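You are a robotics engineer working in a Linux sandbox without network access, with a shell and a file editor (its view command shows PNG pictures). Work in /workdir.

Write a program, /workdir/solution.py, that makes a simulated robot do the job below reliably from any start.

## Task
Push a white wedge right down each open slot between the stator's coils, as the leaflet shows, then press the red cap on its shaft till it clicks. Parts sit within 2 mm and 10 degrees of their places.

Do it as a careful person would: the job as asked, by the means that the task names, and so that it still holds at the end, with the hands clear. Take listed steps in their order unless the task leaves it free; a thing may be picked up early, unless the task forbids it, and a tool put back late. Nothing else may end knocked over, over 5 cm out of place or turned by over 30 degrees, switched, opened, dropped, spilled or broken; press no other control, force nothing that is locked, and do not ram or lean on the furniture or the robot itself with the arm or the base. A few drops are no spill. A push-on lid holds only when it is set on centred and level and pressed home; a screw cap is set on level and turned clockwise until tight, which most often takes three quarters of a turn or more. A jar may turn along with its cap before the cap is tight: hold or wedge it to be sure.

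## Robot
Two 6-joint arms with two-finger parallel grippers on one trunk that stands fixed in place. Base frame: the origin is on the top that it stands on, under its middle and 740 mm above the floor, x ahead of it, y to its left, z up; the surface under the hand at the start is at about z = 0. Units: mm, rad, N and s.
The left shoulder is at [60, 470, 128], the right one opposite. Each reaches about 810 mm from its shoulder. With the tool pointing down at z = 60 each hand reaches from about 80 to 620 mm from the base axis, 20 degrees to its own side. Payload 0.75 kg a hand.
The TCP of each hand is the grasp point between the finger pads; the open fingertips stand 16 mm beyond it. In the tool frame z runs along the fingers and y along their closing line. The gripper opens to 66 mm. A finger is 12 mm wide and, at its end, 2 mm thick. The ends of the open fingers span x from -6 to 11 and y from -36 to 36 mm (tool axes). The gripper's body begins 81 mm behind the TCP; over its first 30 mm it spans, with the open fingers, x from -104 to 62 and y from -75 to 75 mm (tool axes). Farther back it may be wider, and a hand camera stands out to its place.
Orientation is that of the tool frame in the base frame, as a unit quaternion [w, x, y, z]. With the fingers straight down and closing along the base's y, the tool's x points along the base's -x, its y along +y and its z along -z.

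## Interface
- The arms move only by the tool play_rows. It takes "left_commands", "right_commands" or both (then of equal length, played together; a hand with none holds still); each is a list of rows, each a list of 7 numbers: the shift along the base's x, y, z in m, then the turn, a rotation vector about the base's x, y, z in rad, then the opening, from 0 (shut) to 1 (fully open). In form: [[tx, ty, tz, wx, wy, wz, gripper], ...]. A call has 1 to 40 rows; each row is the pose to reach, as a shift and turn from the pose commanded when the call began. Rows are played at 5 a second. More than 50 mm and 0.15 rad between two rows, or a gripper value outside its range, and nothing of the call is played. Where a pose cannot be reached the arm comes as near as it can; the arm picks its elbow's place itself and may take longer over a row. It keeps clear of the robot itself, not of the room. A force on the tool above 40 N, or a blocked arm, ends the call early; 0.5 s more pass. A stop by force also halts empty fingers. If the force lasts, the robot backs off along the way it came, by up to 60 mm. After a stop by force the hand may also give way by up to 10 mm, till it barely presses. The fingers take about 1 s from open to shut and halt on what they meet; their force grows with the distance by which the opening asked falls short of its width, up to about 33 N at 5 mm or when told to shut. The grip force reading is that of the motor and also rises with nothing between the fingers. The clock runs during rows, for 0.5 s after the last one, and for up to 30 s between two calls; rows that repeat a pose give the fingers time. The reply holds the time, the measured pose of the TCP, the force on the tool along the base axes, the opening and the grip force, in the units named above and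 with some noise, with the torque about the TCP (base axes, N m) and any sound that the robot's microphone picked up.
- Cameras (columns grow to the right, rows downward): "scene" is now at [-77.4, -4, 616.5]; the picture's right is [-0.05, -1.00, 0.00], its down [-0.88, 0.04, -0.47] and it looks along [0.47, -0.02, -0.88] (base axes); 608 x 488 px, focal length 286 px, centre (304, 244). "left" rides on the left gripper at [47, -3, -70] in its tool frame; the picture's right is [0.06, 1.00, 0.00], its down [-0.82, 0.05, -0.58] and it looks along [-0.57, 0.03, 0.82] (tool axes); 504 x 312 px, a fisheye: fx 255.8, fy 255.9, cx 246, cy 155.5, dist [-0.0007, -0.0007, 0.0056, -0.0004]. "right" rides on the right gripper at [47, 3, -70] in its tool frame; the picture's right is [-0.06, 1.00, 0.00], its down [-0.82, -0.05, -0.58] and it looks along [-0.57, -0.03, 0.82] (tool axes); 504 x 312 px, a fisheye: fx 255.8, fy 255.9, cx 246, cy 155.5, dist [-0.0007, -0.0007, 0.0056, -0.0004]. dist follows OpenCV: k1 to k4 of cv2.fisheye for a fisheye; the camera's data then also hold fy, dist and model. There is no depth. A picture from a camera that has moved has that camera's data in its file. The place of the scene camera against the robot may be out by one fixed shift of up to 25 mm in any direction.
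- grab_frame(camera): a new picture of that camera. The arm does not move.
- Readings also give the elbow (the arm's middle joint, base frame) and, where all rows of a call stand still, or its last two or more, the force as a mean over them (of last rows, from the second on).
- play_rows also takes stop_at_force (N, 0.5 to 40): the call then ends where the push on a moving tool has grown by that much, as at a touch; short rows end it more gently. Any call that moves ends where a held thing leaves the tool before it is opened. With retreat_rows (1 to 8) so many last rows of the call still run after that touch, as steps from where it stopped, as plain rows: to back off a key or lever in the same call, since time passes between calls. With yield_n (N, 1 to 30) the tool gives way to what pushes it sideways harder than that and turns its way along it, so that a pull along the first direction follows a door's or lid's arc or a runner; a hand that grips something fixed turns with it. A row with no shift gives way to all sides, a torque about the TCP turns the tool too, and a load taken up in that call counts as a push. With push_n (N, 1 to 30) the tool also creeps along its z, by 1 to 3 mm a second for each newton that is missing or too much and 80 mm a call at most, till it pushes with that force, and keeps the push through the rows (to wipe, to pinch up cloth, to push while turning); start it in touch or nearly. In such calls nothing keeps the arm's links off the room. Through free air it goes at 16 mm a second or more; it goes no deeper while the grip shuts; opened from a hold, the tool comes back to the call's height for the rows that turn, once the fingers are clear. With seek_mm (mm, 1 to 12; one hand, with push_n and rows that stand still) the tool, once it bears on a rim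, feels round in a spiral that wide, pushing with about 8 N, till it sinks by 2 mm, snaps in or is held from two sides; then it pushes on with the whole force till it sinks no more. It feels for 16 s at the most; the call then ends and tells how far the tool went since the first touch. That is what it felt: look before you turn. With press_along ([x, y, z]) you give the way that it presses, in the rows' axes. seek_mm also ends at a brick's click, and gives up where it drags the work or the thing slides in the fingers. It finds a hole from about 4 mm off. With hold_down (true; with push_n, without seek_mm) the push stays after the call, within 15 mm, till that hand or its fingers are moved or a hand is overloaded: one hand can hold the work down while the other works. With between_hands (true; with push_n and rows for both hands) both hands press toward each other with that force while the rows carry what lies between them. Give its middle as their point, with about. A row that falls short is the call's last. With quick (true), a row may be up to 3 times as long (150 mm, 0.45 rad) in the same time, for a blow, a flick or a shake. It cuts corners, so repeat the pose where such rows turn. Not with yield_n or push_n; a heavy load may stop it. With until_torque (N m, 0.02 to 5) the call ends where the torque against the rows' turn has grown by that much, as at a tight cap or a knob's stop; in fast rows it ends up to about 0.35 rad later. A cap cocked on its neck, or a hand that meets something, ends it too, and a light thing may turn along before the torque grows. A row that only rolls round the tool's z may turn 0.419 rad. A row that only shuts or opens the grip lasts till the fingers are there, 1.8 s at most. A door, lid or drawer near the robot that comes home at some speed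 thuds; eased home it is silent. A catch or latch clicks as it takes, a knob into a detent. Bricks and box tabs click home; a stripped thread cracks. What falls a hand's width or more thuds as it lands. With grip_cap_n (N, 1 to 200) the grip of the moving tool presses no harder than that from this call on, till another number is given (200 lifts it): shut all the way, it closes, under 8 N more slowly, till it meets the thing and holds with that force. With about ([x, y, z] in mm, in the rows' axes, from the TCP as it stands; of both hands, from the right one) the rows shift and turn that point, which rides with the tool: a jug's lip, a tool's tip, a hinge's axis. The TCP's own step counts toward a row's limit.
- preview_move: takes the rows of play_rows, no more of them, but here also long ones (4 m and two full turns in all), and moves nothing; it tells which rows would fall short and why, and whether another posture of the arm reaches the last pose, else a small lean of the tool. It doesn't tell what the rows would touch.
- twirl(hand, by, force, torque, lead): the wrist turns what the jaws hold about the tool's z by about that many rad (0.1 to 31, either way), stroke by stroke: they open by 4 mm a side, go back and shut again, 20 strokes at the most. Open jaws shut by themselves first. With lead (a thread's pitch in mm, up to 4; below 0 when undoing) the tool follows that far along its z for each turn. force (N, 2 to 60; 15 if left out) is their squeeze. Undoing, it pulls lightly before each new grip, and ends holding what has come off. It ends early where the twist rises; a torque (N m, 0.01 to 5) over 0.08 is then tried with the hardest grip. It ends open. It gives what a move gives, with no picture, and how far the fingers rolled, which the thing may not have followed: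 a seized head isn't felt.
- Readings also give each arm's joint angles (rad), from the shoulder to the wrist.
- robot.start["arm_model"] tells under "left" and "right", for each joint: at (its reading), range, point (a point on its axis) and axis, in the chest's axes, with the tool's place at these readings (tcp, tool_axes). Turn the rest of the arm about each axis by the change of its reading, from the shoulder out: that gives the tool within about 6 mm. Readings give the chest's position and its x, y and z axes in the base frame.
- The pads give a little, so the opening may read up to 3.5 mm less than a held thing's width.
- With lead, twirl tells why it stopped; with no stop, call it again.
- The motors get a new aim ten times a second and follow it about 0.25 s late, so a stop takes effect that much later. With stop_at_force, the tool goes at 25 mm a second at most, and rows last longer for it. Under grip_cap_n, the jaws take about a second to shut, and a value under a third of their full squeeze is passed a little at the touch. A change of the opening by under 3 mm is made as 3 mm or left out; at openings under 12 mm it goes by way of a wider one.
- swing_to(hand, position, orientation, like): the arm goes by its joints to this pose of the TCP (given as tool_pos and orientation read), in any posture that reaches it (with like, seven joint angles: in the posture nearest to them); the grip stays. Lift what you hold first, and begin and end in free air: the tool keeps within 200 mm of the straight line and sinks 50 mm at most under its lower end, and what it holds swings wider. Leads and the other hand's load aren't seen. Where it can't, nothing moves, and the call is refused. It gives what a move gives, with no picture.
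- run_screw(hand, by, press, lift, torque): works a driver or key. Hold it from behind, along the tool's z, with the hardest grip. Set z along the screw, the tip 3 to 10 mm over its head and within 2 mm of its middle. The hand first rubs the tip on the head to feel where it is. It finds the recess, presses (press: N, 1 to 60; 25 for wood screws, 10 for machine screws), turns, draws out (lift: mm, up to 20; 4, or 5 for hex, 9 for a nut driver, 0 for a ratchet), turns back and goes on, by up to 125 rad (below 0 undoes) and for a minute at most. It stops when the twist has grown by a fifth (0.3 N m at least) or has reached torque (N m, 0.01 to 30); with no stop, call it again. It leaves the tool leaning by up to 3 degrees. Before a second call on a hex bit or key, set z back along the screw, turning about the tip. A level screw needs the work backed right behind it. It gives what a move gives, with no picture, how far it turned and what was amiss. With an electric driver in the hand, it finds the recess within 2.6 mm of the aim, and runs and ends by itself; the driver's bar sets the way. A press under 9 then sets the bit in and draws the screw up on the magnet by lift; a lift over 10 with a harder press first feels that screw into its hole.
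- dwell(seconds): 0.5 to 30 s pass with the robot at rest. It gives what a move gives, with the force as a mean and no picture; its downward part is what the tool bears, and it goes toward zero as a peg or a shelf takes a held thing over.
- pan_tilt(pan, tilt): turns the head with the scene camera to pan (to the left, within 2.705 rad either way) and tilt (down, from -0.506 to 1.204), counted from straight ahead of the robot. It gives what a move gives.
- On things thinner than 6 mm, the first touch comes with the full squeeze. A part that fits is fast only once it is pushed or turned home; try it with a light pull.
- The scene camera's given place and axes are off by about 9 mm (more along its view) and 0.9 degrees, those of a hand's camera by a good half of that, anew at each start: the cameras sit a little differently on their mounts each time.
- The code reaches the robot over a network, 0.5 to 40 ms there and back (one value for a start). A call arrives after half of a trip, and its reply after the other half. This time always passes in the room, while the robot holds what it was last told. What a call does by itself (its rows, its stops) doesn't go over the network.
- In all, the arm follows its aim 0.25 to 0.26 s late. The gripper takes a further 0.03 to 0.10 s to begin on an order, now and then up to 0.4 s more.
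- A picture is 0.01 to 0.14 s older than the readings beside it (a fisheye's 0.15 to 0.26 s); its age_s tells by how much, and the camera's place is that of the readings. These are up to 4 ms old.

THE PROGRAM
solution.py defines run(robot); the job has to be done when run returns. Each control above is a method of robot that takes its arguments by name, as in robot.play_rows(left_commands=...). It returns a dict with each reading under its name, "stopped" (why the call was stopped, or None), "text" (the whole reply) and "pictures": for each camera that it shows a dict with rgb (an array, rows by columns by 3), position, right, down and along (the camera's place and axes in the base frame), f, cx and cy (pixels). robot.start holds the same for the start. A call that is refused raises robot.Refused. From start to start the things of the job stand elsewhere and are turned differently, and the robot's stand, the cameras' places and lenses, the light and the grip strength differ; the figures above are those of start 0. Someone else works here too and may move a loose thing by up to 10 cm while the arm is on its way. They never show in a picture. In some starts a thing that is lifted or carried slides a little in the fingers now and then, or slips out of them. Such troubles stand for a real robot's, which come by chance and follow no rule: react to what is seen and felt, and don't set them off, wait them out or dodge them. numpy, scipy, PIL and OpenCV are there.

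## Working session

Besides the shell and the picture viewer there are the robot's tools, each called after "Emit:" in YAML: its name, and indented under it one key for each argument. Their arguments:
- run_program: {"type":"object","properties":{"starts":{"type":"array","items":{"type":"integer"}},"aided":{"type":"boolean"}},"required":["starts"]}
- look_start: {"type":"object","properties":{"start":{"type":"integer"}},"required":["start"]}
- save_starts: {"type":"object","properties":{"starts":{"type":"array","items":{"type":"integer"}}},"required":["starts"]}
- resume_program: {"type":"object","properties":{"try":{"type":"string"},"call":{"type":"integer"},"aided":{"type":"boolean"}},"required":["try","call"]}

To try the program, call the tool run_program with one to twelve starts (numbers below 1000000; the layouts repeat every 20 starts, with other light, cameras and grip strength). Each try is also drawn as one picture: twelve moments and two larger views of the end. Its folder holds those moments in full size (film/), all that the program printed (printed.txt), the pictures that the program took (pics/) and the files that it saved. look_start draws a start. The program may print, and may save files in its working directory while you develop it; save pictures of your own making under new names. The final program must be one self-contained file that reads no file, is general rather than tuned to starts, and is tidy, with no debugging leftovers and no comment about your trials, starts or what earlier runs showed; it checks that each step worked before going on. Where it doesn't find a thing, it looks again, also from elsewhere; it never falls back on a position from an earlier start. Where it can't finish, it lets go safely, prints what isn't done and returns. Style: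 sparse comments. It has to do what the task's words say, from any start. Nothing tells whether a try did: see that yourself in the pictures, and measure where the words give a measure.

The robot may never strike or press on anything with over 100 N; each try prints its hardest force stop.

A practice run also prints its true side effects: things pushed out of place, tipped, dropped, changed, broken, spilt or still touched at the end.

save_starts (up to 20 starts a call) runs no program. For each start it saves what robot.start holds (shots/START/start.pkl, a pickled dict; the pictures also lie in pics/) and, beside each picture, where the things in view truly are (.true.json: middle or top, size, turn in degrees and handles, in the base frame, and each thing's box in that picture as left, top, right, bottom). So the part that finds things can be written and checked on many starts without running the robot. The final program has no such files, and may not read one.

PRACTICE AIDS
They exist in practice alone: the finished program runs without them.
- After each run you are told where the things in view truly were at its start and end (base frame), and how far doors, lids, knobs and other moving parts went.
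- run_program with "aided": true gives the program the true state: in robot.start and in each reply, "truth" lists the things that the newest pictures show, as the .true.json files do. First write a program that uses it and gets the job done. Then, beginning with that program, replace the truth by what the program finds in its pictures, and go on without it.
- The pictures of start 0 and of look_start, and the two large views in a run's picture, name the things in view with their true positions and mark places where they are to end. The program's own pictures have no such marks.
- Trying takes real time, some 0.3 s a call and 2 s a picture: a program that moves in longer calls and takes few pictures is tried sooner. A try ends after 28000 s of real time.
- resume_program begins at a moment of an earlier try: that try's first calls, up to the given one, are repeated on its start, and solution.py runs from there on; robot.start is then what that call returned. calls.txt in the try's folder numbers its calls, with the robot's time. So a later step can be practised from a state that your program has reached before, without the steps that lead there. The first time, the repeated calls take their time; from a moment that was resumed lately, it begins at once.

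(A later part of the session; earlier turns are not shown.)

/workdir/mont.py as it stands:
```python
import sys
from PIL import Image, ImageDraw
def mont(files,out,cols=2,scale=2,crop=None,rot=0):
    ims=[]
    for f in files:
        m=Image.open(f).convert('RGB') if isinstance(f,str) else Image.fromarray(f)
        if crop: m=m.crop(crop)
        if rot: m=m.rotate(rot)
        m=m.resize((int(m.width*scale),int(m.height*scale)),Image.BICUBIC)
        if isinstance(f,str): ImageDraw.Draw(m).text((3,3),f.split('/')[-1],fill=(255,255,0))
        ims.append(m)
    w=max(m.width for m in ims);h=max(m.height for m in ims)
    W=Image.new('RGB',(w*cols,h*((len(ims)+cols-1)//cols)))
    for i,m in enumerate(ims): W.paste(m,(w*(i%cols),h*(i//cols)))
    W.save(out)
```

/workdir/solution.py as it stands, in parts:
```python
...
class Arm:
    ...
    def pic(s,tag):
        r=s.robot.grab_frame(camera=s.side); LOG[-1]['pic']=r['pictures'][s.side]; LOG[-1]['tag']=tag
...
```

View /workdir/pics/a.png

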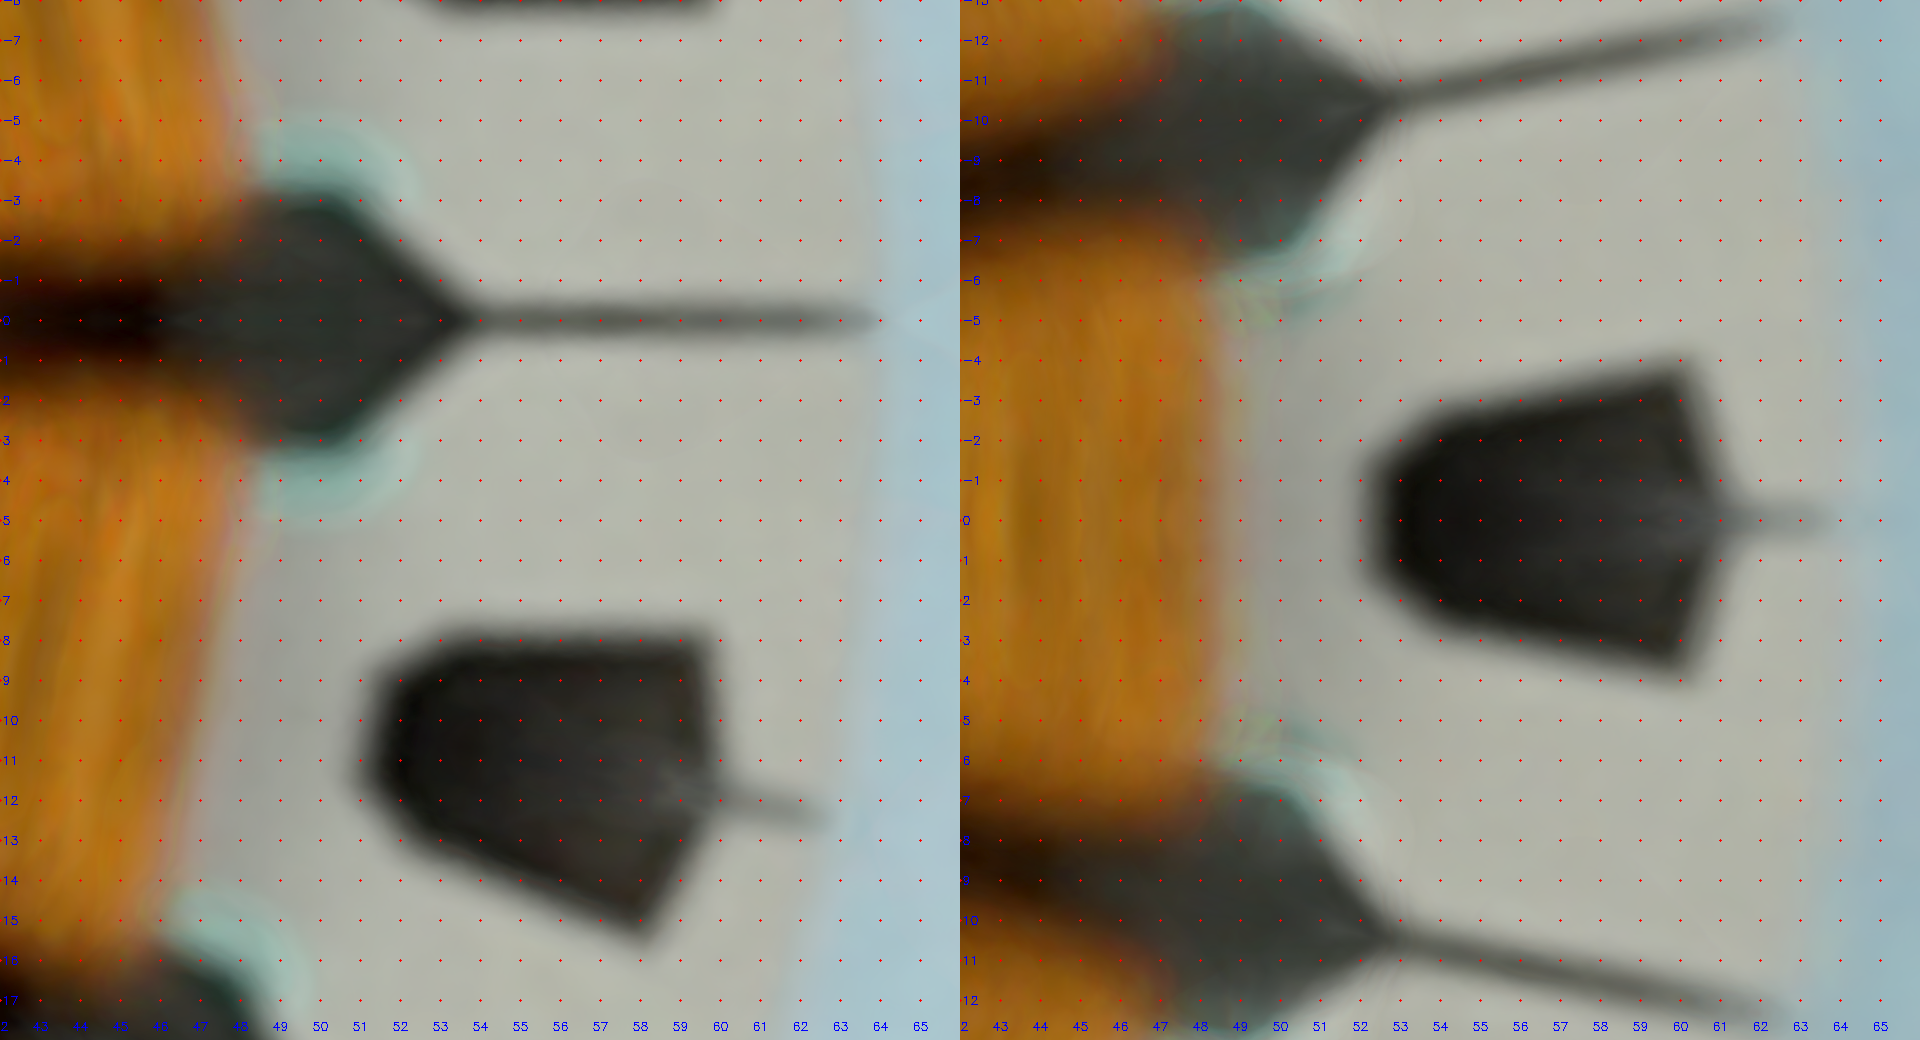

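```bash
cd /workdir && cat > vis.py <<'E'
import numpy as np, cv2, pickle
from scipy.spatial.transform import Rotation as Rot
from scipy import ndimage as ndi
from scipy.optimize import least_squares

def rot(w): return Rot.from_rotvec(w).as_matrix()
def rotvec(R): return Rot.from_matrix(R).as_rotvec()
def rz(a): return rot([0, 0, a])
def pose(R=np.eye(3), t=(0, 0, 0)):
    T = np.eye(4); T[:3, :3] = R; T[:3, 3] = t; return T
def inv(T): return pose(T[:3, :3].T, -T[:3, :3].T @ T[:3, 3])
def apply(T, X): return np.asarray(X, float) @ T[:3, :3].T + T[:3, 3]
def polar(r, a, z=0.0):
    r, a, z = np.broadcast_arrays(r, a, z)
    return np.stack([r * np.cos(a), r * np.sin(a), z], -1).astype(float)
def unit(v): return v / (np.linalg.norm(v, axis=-1, keepdims=True) + 1e-12)
def toolpose(r, side):
    w, x, y, z = r[side + '_orientation']
    return pose(Rot.from_quat([x, y, z, w]).as_matrix(), r[side + '_tool_pos'])

class View:
    def __init__(s, pic):
        s.pic = pic
        s.rgb = pic['rgb'].astype(np.float32)
        s.grey = s.rgb.mean(2)
        s.h, s.w = s.grey.shape
        axes = np.array([pic['right'], pic['down'], pic['along']], float).T
        s.told = pose(Rot.from_matrix(axes).as_matrix(), pic['position'])
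        s.f = np.array([pic['f'], pic.get('fy', pic['f'])]); s.c = np.array([pic['cx'], pic['cy']]) - 0.5
        s.k = pic['dist'] if pic.get('model') == 'fisheye' else None
    def bend(s, th):
        t2, k = th * th, s.k
        return th * (1 + t2 * (k[0] + t2 * (k[1] + t2 * (k[2] + t2 * k[3]))))
    def project(s, T, X):
        c = apply(T, X)
        if s.k is None: return s.c + s.f * c[..., :2] / np.maximum(c[..., 2:], 1)
        r = np.hypot(c[..., 0], c[..., 1]) + 1e-9
        return s.c + s.f * c[..., :2] * (s.bend(np.arctan2(r, c[..., 2])) / r)[..., None]
    def ray(s, uv):
        m = (np.asarray(uv, float) - s.c) / s.f
        if s.k is None: return unit(np.concatenate([m, np.ones_like(m[..., :1])], -1))
        d = np.linalg.norm(m, axis=-1, keepdims=True) + 1e-9
        th = d.copy()
        for _ in range(6): th += d - s.bend(th)
        return np.concatenate([m / d * np.sin(th), np.cos(th)], -1)
    def inside(s, uv, m=2):
        return (uv[..., 0] > m) & (uv[..., 0] < s.w - 1 - m) & (uv[..., 1] > m) & (uv[..., 1] < s.h - 1 - m)

def sample(img, uv, mode=cv2.INTER_LINEAR):
    m = uv.astype(np.float32)
    flat = m.reshape(-1, m.shape[-2], 2)
    return cv2.remap(img, flat, None, mode, borderMode=cv2.BORDER_REPLICATE).reshape(m.shape[:-1] + img.shape[2:])

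PITCH = np.pi / 8
HOLE = np.array([(52.2, -1.2), (54, -2.7), (60.4, -4.0), (61.4, 0), (60.4, 4.0), (54, 2.7), (52.2, 1.2)])
def stator_model():
    P, N, K, G = [], [], [], []
    for k in range(16):
        R = rz((k + .5) * PITCH)
        for a, b, ts in zip(HOLE, np.roll(HOLE, -1, 0), ([.5], [.15, .38, .6, .82], [.45], [.55], [.18, .4, .62, .85], [.5], [.5])):
            n = unit(np.array([b[1] - a[1], a[0] - b[0], 0]))
            for t in ts: P.append(R @ [*(a + t * (b - a)), 0]); N.append(R @ n); K.append(0); G.append(k)
        R = rz(k * PITCH)
        for r in (56, 58, 60, 62): P.append(R @ [r, 0, 0]); N.append(R[:, 1]); K.append(1); G.append(22 + k)
    for k in range(6):
        for a in np.arange(12) * np.pi / 6:
            P.append(polar(21.8, (k + .5) * np.pi / 3) + polar(3.2, a)); N.append(polar(1, a)); K.append(0); G.append(16 + k)
    return np.array(P), np.array(N), np.array(K), np.array(G)
SP, SN, SK, SG = stator_model()
SPOTS = np.concatenate([polar(56.8, (np.arange(16) + .5) * PITCH), polar(21.8, (np.arange(6) + .5) * np.pi / 3)])

def unhidden(T, P):
    eye = inv(T)[:3, 3]
    ok = np.ones(len(P), bool)
    for z in (2, 4, 6, 10, 14, 18, 22, 26, 29):
        q = P + (eye - P) * (z / eye[2])
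        r = np.hypot(q[:, 0], q[:, 1])
        ok &= r > 9
        if z < 7: ok &= (r < 34) | (r > 49)
    return ok

def twist(T, x): return T @ pose(rot(x[:3]), x[3:6])

def jac(v, T, P):
    uv = v.project(T, P)
    st = np.array([1e-4] * 3 + [1e-2] * 3)
    return uv, np.stack([(v.project(twist(T, np.eye(6)[i] * st[i]), P) - uv) / st[i] for i in range(6)], -1)

def offset(T0, T):
    D = inv(T0) @ T
    return np.r_[rotvec(D[:3, :3]), D[:3, 3]]

def solve(J, e, w, scale, x0, sig):
    x = np.zeros(J.shape[1])
    for it in range(6):
        r = e - J @ x
        ww = w / (1 + (r / (scale * (2 if it < 2 else 1))) ** 2) ** 2 / (scale * .5) ** 2
        H = (J.T * ww) @ J + np.diag(1 / sig ** 2)
        x = np.linalg.solve(H, (J.T * ww) @ e - x0 / sig ** 2)
    return x, e - J @ x, H

def peak(resp, s, soft):
    i = np.clip(np.argmax(resp * np.exp(-.5 * (s / soft) ** 2), 1), 1, len(s) - 2)
    n = np.arange(len(i))
    a, b, c = resp[n, i - 1], resp[n, i], resp[n, i + 1]
    d = np.clip(.5 * (a - c) / np.minimum(a - 2 * b + c, -1e-6), -1, 1)
    return s[i] + d * (s[1] - s[0]), np.where((b >= a) & (b >= c), b, 0)

def refine_stator(v, T, free=None, prior=None, sig=(.1, .1, .1, 20, 20, 20), reach=(4, 2.5, 1.5), dbg=None):
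    prior = T if prior is None else prior
    for L in reach:
        uv, J = jac(v, T, SP)
        tang = v.project(T, SP + .1 * np.cross([0, 0, 1], SN)) - uv
        n = unit(tang[:, ::-1] * [1, -1])
        n *= np.sign(np.sum(n * (v.project(T, SP + .1 * SN) - uv), 1))[:, None]
        ok = v.inside(uv, 4) & unhidden(T, SP)
        if free is not None: ok &= sample(free, uv[None])[0] > .99
        s = np.arange(-L - 3, L + 3.01, .5)
        prof = sample(v.grey, uv[:, None] + s[:, None] * n[:, None], cv2.INTER_CUBIC)
        edge = ndi.gaussian_filter1d(prof, 1.2, 1, order=1) * 2
        line = ndi.gaussian_filter1d(prof, 1.8, 1, order=2) * 6
        resp = np.where(SK[:, None] == 0, edge, line)[:, 6:-6] / (prof.max(1, keepdims=True) + 25)
        e, strength = peak(resp, s[6:-6], L)
        w = ok * np.clip((strength - .03) / .1, 0, 1)
        A = np.c_[np.einsum('ni,nij->nj', n, J), SK == 0]
        x, r, H = solve(A, e, w, max(.5, L / 3), np.r_[offset(prior, T), 0], np.r_[sig, .3])
        T = twist(T, x)
    good = (w > .2) & (abs(r) < .6)
    info = dict(n=int(good.sum()), frac=good.sum() / max(ok.sum(), 1), rms=float(np.sqrt(np.mean(r[good] ** 2))) if good.any() else 9, H=H, bias=x[6], r=r, good=good, ok=ok)
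    return T, info

def darkness(v, T, free, half=110):
    g = np.arange(-half, half + 1.)
    X = np.stack([*np.meshgrid(g, g), np.zeros((len(g),) * 2)], -1)
    uv = v.project(T, X)
    img = sample(cv2.GaussianBlur(v.rgb, (0, 0), .7), uv)
    grey = img.max(2)
    closed = cv2.morphologyEx(grey, cv2.MORPH_CLOSE, cv2.getStructuringElement(cv2.MORPH_ELLIPSE, (11, 11)))
    seen = v.inside(uv).astype(np.float32)
    if free is not None: seen *= sample(free, uv)
    dark = np.minimum((closed - grey) / (closed + 15), .5) * seen
    copper = np.clip((img[..., 0] - img[..., 2]) / (img[..., 0] + 20) * 2, 0, 1) * seen
    return dark, copper

def find_stator(v, T, free=None, half=110, yaws=np.radians(np.arange(-10, 11, 2.5))):
    dark, copper = darkness(v, T, free, half)
    dark = cv2.GaussianBlur(dark, (0, 0), 1.5) - cv2.GaussianBlur(dark, (0, 0), 6)
    g = np.arange(-75, 76.); rr = np.hypot(*np.meshgrid(g, g))
    cands = []
    for k in np.arange(.85, 1.2, .03):
        ring = (abs(rr / k - 42) < 6).astype(np.float32) - .4 * ((rr / k < 30) | (abs(rr / k - 58) < 5))
        base = cv2.filter2D(copper, -1, ring.astype(np.float32), borderType=cv2.BORDER_CONSTANT) / (k * k * 1500)
        for a in yaws:
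            pad = np.pad(dark, 80); score = base.copy()
            for (x, y, _), w in zip(np.rint(SPOTS @ rz(a).T * k).astype(int), [1] * 16 + [1.5] * 6):
                score += w * pad[80 + y:80 + y + len(dark), 80 + x:80 + x + len(dark)]
            j, i = np.unravel_index(np.argmax(score), score.shape)
            cands.append((score[j, i], k, a, i - half, j - half))
    best = None
    for _, k, a, x, y in sorted(cands, reverse=True)[:5]:
        G = T @ pose(rz(a), [x, y, 0]); G[:3, 3] /= k
        px = v.f[0] / np.linalg.norm(G[:3, 3])
        G, info = refine_stator(v, G, free, reach=(3 * px, 2 * px, 3, 2, 1.5), sig=(.06, .06, .1, 20, 20, 20))
        if best is None or info['n'] > best[1]['n']: best = G, info
        if info['frac'] > .8: break
    return best

def overlay(v, T, info=None, scale=3, P=None):
    im = cv2.resize(v.pic['rgb'], None, fx=scale, fy=scale, interpolation=cv2.INTER_CUBIC)
    P = SP if P is None else P
    for i, q in enumerate((v.project(T, P) + .5) * scale - .5):
        c = (0, 255, 0) if info is None or info['good'][i] else (255, 0, 0) if info['ok'][i] else (0, 0, 255)
        cv2.circle(im, (int(round(q[0])), int(round(q[1]))), 1, c, -1)
    return im
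E
cat > a1.py <<'E'
from vis import *
from mont import *
import time,sys
np.set_printoptions(precision=2,suppress=True,linewidth=200)
for st in (0,1,5):
    start,LOG=pickle.load(open(f'runs/004_start{st}/log.pkl','rb'))
    S=pose(t=[260,0,110]); ims=[]; out=[]
    for e in LOG:
        if 'pic' not in e or e['tag']=='g': continue
        v=View(e['pic']); t0=time.time()
        T,info=find_stator(v,inv(v.told)@S); dt=time.time()-t0
        tool=toolpose(e['r'],'left'); M=inv(tool)@v.told
        cam=S@inv(T); tt=cam@inv(M)
        e['T']=T; e['info']=info
        if st==0: print(e['tag'],info['n'],'%.2f %.2f %.2f %.2fs'%(info['frac'],info['rms'],info['bias'],dt),e['cp'],'read-cmd',tool[:3,3]-e['cp'],'true-read',tt[:3,3]-tool[:3,3],np.degrees(rotvec(cam[:3,:3]@v.told[:3,:3].T)))
        if e['tag']=='rot' and len(ims)<6: ims.append(overlay(v,T,info,2))
    print(st,[e['info']['n'] for e in LOG if 'info' in e])
    pickle.dump((start,LOG),open(f'runs/004_start{st}/log2.pkl','wb'))
    mont(ims,f'pics/o{st}.png',scale=1)
E
python3 a1.py
```

```text
a 276 0.87 0.12 -0.06 0.24s [230.   0. 210.] read-cmd [-0.6  6.  -0.8] true-read [-0.01 -3.82 -4.08] [-0.74 -1.58  0.5 ]
a 219 0.73 0.16 0.05 0.24s [230.   0. 160.] read-cmd [-1.   2.4 -4.5] true-read [ 0.27 -4.04 -3.83] [-0.78 -1.58  0.39]
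s0 217 0.72 0.14 0.06 0.25s [232.   0. 160.] read-cmd [-3.   2.4 -4.7] true-read [ 0.16 -3.8  -4.89] [-0.76 -1.57  0.36]
s0 215 0.71 0.14 0.05 0.21s [234.   0. 160.] read-cmd [-4.2  2.9 -4.9] true-read [ 0.31 -4.09 -5.11] [-0.79 -1.52  0.36]
s0 212 0.70 0.15 0.06 0.22s [236.   0. 160.] read-cmd [-4.5  3.2 -4.1] true-read [ 0.18 -4.08 -4.92] [-0.76 -1.57  0.38]
s0 220 0.72 0.14 0.06 0.21s [238.   0. 160.] read-cmd [-5.1  2.8 -1.9] true-read [ 0.21 -4.   -4.67] [-0.72 -1.61  0.37]
s0 230 0.75 0.16 0.06 0.20s [240.   0. 160.] read-cmd [-4.3  3.  -0.1] true-read [ 0.25 -4.07 -5.07] [-0.73 -1.56  0.39]
s0 215 0.70 0.14 0.07 0.21s [242.   0. 160.] read-cmd [-3.9  2.7  0.4] true-read [-0.07 -4.21 -4.83] [-0.73 -1.61  0.38]
s0 220 0.72 0.14 0.08 0.21s [244.   0. 160.] read-cmd [-3.9  3.1  0.7] true-read [ 0.43 -4.1  -4.94] [-0.69 -1.59  0.38]
s0 223 0.73 0.15 0.07 0.21s [246.   0. 160.] read-cmd [-2.8  2.   0.5] true-read [ 0.51 -4.1  -4.91] [-0.74 -1.59  0.38]
s0 223 0.73 0.15 0.07 0.21s [244.   0. 160.] read-cmd [-0.7  1.8  0.5] true-read [ 0.55 -4.16 -4.9 ] [-0.73 -1.59  0.39]
s0 221 0.72 0.14 0.06 0.20s [242.   0. 160.] read-cmd [1.  1.9 0. ] true-read [ 0.55 -4.04 -4.85] [-0.72 -1.6   0.39]
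s0 228 0.75 0.15 0.08 0.22s [240.   0. 160.] read-cmd [ 0.3  2.2 -2.1] true-read [ 0.59 -4.68 -3.98] [-0.86 -1.65  0.39]
s0 213 0.70 0.16 0.06 0.22s [238.   0. 160.] read-cmd [ 1.2  1.8 -2.3] true-read [ 0.42 -4.09 -4.97] [-0.73 -1.62  0.39]
s0 205 0.67 0.13 0.07 0.21s [236.   0. 160.] read-cmd [ 0.7  1.4 -2.9] true-read [ 0.23 -4.09 -4.86] [-0.78 -1.56  0.35]
s0 217 0.72 0.17 0.06 0.22s [234.   0. 160.] read-cmd [ 0.   2.2 -6.1] true-read [ 0.28 -4.2  -5.03] [-0.76 -1.6   0.35]
s0 215 0.71 0.16 0.06 0.21s [232.   0. 160.] read-cmd [ 0.7  1.7 -6.6] true-read [ 0.31 -3.95 -5.1 ] [-0.75 -1.56  0.36]
s0 209 0.69 0.16 0.07 0.20s [230.   0. 160.] read-cmd [ 0.8  1.7 -7.9] true-read [ 0.2  -4.24 -3.9 ] [-0.84 -1.59  0.36]
s1 197 0.67 0.17 0.06 0.20s [230.   2. 160.] read-cmd [  0.3   1.1 -11.4] true-read [ 0.09 -4.14 -4.96] [-0.75 -1.55  0.35]
s1 191 0.65 0.18 0.07 0.20s [230.   4. 160.] read-cmd [ -0.1   0.9 -14.7] true-read [ 0.13 -3.82 -5.1 ] [-0.73 -1.55  0.36]
s1 183 0.62 0.15 0.07 0.21s [230.   6. 160.] read-cmd [ -1.1   1.  -14.4] true-read [ 0.14 -4.04 -5.14] [-0.71 -1.58  0.34]
s1 185 0.64 0.19 0.07 0.21s [230.   8. 160.] read-cmd [ -2.1   1.5 -15.5] true-read [ 0.12 -3.76 -5.29] [-0.79 -1.53  0.32]
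s1 205 0.70 0.16 0.06 0.21s [230.  10. 160.] read-cmd [ -1.6   1.5 -14.1] true-read [ 0.57 -4.48 -5.13] [-0.8  -1.56  0.31]
s1 199 0.68 0.16 0.07 0.20s [230.  12. 160.] read-cmd [ -1.2   0.9 -13.6] true-read [ 0.41 -3.7  -5.  ] [-0.76 -1.51  0.34]
s1 212 0.72 0.16 0.06 0.20s [230.  14. 160.] read-cmd [ -2.2   1.8 -12.5] true-read [ 0.44 -3.86 -5.23] [-0.77 -1.57  0.33]
s1 207 0.71 0.18 0.07 0.20s [230.  16. 160.] read-cmd [ -2.5   1.1 -12.7] true-read [ 0.28 -3.52 -4.91] [-0.76 -1.59  0.31]
s1 204 0.70 0.16 0.09 0.21s [230.  14. 160.] read-cmd [ -2.5   3.1 -12.7] true-read [ 0.28 -3.48 -4.96] [-0.74 -1.61  0.33]
s1 212 0.72 0.16 0.08 0.21s [230.  12. 160.] read-cmd [-1.9  3.3 -8.3] true-read [ 0.11 -3.76 -5.29] [-0.75 -1.57  0.35]
s1 212 0.71 0.16 0.06 0.21s [230.  10. 160.] read-cmd [-1.2  3.7 -4.5] true-read [-0.04 -3.11 -6.7 ] [-0.64 -1.47  0.32]
s1 224 0.74 0.16 0.04 0.22s [230.   8. 160.] read-cmd [-0.6  3.8 -0.7] true-read [ 0.29 -3.99 -5.03] [-0.74 -1.54  0.34]
s1 222 0.73 0.16 0.04 0.22s [230.   6. 160.] read-cmd [-0.3  4.6  1.7] true-read [ 0.36 -4.03 -4.81] [-0.71 -1.55  0.37]
s1 229 0.76 0.15 0.05 0.21s [230.   4. 160.] read-cmd [-0.6  5.   2.1] true-read [ 0.28 -4.03 -4.61] [-0.71 -1.53  0.38]
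s1 229 0.75 0.14 0.05 0.23s [230.   2. 160.] read-cmd [0.  5.2 2.6] true-read [ 0.08 -4.09 -4.76] [-0.74 -1.56  0.38]
s1 227 0.75 0.16 0.05 0.22s [230.   0. 160.] read-cmd [-0.4  5.8  2.9] true-read [ 0.22 -4.16 -4.85] [-0.72 -1.56  0.38]
s2 224 0.73 0.15 0.05 0.24s [230.   0. 163.] read-cmd [-0.4  5.1  1. ] true-read [ 0.13 -4.13 -4.68] [-0.66 -1.54  0.4 ]
s2 238 0.77 0.15 0.03 0.21s [230.   0. 166.] read-cmd [0.3 4.3 1.2] true-read [ 0.12 -4.04 -4.91] [-0.76 -1.56  0.39]
s2 241 0.78 0.15 0.02 0.22s [230.   0. 169.] read-cmd [0.1 4.7 0.4] true-read [ 0.11 -4.2  -4.91] [-0.72 -1.55  0.38]
s2 238 0.77 0.13 0.03 0.21s [230.   0. 172.] read-cmd [-0.5  4.3  0.7] true-read [ 0.21 -4.07 -4.39] [-0.7  -1.55  0.41]
s2 259 0.84 0.13 0.03 0.18s [230.   0. 175.] read-cmd [-0.5  4.2  0.4] true-read [ 0.1  -4.12 -4.5 ] [-0.76 -1.59  0.4 ]
s2 261 0.83 0.13 0.02 0.18s [230.   0. 178.] read-cmd [-0.5  4.5  0.5] true-read [ 0.11 -4.31 -4.45] [-0.75 -1.54  0.42]
s2 261 0.83 0.13 0.01 0.19s [230.   0. 181.] read-cmd [-0.5  4.2  0.6] true-read [ 0.03 -4.38 -4.53] [-0.74 -1.58  0.43]
s2 265 0.84 0.12 0.00 0.18s [230.   0. 184.] read-cmd [-0.6  3.7  1.1] true-read [ 0.35 -4.44 -4.42] [-0.78 -1.55  0.46]
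s2 266 0.84 0.13 -0.00 0.18s [230.   0. 181.] read-cmd [-0.2  2.5  4. ] true-read [-0.11 -4.14 -4.43] [-0.74 -1.55  0.46]
s2 266 0.84 0.13 -0.00 0.22s [230.   0. 178.] read-cmd [0.  2.1 4.7] true-read [ 0.06 -4.37 -4.32] [-0.73 -1.55  0.45]
s2 257 0.82 0.14 0.02 0.22s [230.   0. 175.] read-cmd [-0.3  2.7  3.5] true-read [ 0.13 -4.26 -4.59] [-0.78 -1.55  0.44]
s2 246 0.80 0.14 0.02 0.21s [230.   0. 172.] read-cmd [-0.3  2.6  2.4] true-read [ 0.17 -4.49 -4.48] [-0.75 -1.53  0.44]
s2 247 0.80 0.15 0.02 0.18s [230.   0. 169.] read-cmd [-0.6  3.1  1.1] true-read [ 0.16 -4.06 -4.68] [-0.77 -1.59  0.41]
s2 237 0.77 0.16 0.04 0.21s [230.   0. 166.] read-cmd [-0.2  1.9  2.5] true-read [-0.08 -4.04 -4.79] [-0.68 -1.61  0.4 ]
s2 236 0.77 0.17 0.04 0.21s [230.   0. 163.] read-cmd [-0.2  2.4  1.3] true-read [ 0.25 -4.   -4.95] [-0.8  -1.57  0.36]
s2 220 0.72 0.14 0.04 0.22s [230.   0. 160.] read-cmd [-0.4  2.9  0.6] true-read [ 0.08 -4.16 -4.83] [-0.76 -1.53  0.36]
creep 229 0.75 0.14 0.04 0.21s [230.   0. 160.] read-cmd [-0.4  2.9  0.6] true-read [ 0.1  -4.16 -4.9 ] [-0.75 -1.55  0.36]
creep 235 0.77 0.15 0.05 0.24s [230.   0. 160.] read-cmd [-0.4  2.9  0.6] true-read [ 0.07 -4.18 -4.86] [-0.74 -1.55  0.37]
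creep 223 0.73 0.14 0.06 0.21s [230.   0. 160.] read-cmd [-0.4  2.9  0.6] true-read [ 0.06 -4.2  -4.9 ] [-0.72 -1.58  0.37]
creep 224 0.74 0.15 0.05 0.22s [230.   0. 160.] read-cmd [-0.4  2.9  0.6] true-read [ 0.04 -4.18 -4.87] [-0.74 -1.57  0.36]
rot 210 0.74 0.16 0.03 0.21s [210.   0. 160.] read-cmd [  0.8   2.7 -13.6] true-read [-0.21 -4.23 -4.46] [-0.88 -1.5   0.28]
rot 213 0.75 0.15 0.07 0.28s [213.81  19.13 160.  ] read-cmd [ -2.81   1.37 -12.9 ] true-read [-0.14 -5.22 -5.09] [-0.77 -1.5   0.3 ]
rot 202 0.69 0.16 0.14 0.30s [224.64  35.36 160.  ] read-cmd [ -1.84   0.14 -11.7 ] true-read [-0.28 -6.76 -4.6 ] [-0.91 -1.48  0.35]
rot 208 0.71 0.17 0.12 0.23s [240.87  46.19 160.  ] read-cmd [ -1.17   0.81 -11.6 ] true-read [-1.45 -8.05 -4.91] [-0.8  -1.58  0.28]
rot 203 0.69 0.15 0.11 0.21s [260.  50. 160.] read-cmd [-3.9  2.8 -7.5] true-read [-1.76 -8.27 -5.08] [-0.75 -1.56  0.36]
rot 233 0.77 0.16 0.08 0.20s [279.13  46.19 160.  ] read-cmd [-5.03  3.21  1.7 ] true-read [-2.88 -8.39 -4.6 ] [-0.72 -1.53  0.35]
rot 238 0.79 0.14 0.02 0.20s [295.36  35.36 160.  ] read-cmd [-2.86  2.84  2.1 ] true-read [-4.18 -8.15 -4.75] [-0.61 -1.51  0.38]
rot 245 0.81 0.13 -0.02 0.18s [310.   0. 160.] read-cmd [-1.3  4.   0.8] true-read [-6.08 -6.24 -5.17] [-0.59 -1.54  0.63]
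rot 200 0.68 0.18 0.03 0.22s [295.36  35.36 160.  ] read-cmd [ -2.26   1.24 -14.5 ] true-read [-4.3  -8.17 -5.07] [-0.64 -1.52  0.19]
rot 213 0.72 0.17 0.13 0.23s [260.  50. 160.] read-cmd [  0.    2.5 -11.3] true-read [-1.65 -8.52 -5.17] [-0.75 -1.59  0.25]
rot 206 0.71 0.16 0.12 0.22s [224.64  35.36 160.  ] read-cmd [  0.76   2.64 -12.  ] true-read [-0.02 -6.68 -5.25] [-0.84 -1.53  0.21]
rot 249 0.84 0.15 0.03 0.20s [210.   0. 160.] read-cmd [-1.9  2.7 -0.5] true-read [-0.22 -3.93 -4.95] [-0.82 -1.49  0.29]
rot 239 0.81 0.14 -0.03 0.19s [224.64 -35.36 160.  ] read-cmd [-3.24  3.26  0.9 ] true-read [-2.58 -1.83 -5.73] [-0.75 -1.42  0.25]
rot 218 0.74 0.16 -0.04 0.22s [260. -50. 160.] read-cmd [-4.5  2.2 -1. ] true-read [-5.22 -1.97 -5.18] [-0.78 -1.48  0.43]
0 [276, 219, 217, 215, 212, 220, 230, 215, 220, 223, 223, 221, 228, 213, 205, 217, 215, 209, 197, 191, 183, 185, 205, 199, 212, 207, 204, 212, 212, 224, 222, 229, 229, 227, 224, 238, 241, 238, 259, 261, 261, 265, 266, 266, 257, 246, 247, 237, 236, 220, 229, 235, 223, 224, 210, 213, 202, 208, 203, 233, 238, 245, 200, 213, 206, 249, 239, 218]
1 [291, 214, 206, 208, 212, 202, 204, 220, 221, 215, 218, 221, 219, 213, 223, 214, 215, 217, 196, 199, 189, 204, 198, 195, 205, 207, 208, 200, 218, 218, 218, 222, 213, 222, 220, 230, 235, 240, 253, 259, 267, 268, 257, 270, 256, 247, 249, 236, 238, 229, 216, 216, 222, 220, 222, 209, 205, 209, 216, 231, 232, 227, 202, 208, 209, 240, 234, 241]
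5 [290, 217, 221, 214, 216, 216, 216, 219, 233, 250, 244, 237, 233, 221, 220, 226, 219, 211, 205, 197, 199, 211, 211, 212, 218, 211, 206, 221, 228, 221, 235, 237, 222, 228, 226, 240, 244, 248, 255, 265, 258, 267, 273, 266, 253, 249, 239, 238, 224, 230, 231, 233, 234, 234, 211, 212, 215, 222, 233, 234, 220, 209, 201, 218, 218, 231, 214, 200]
```

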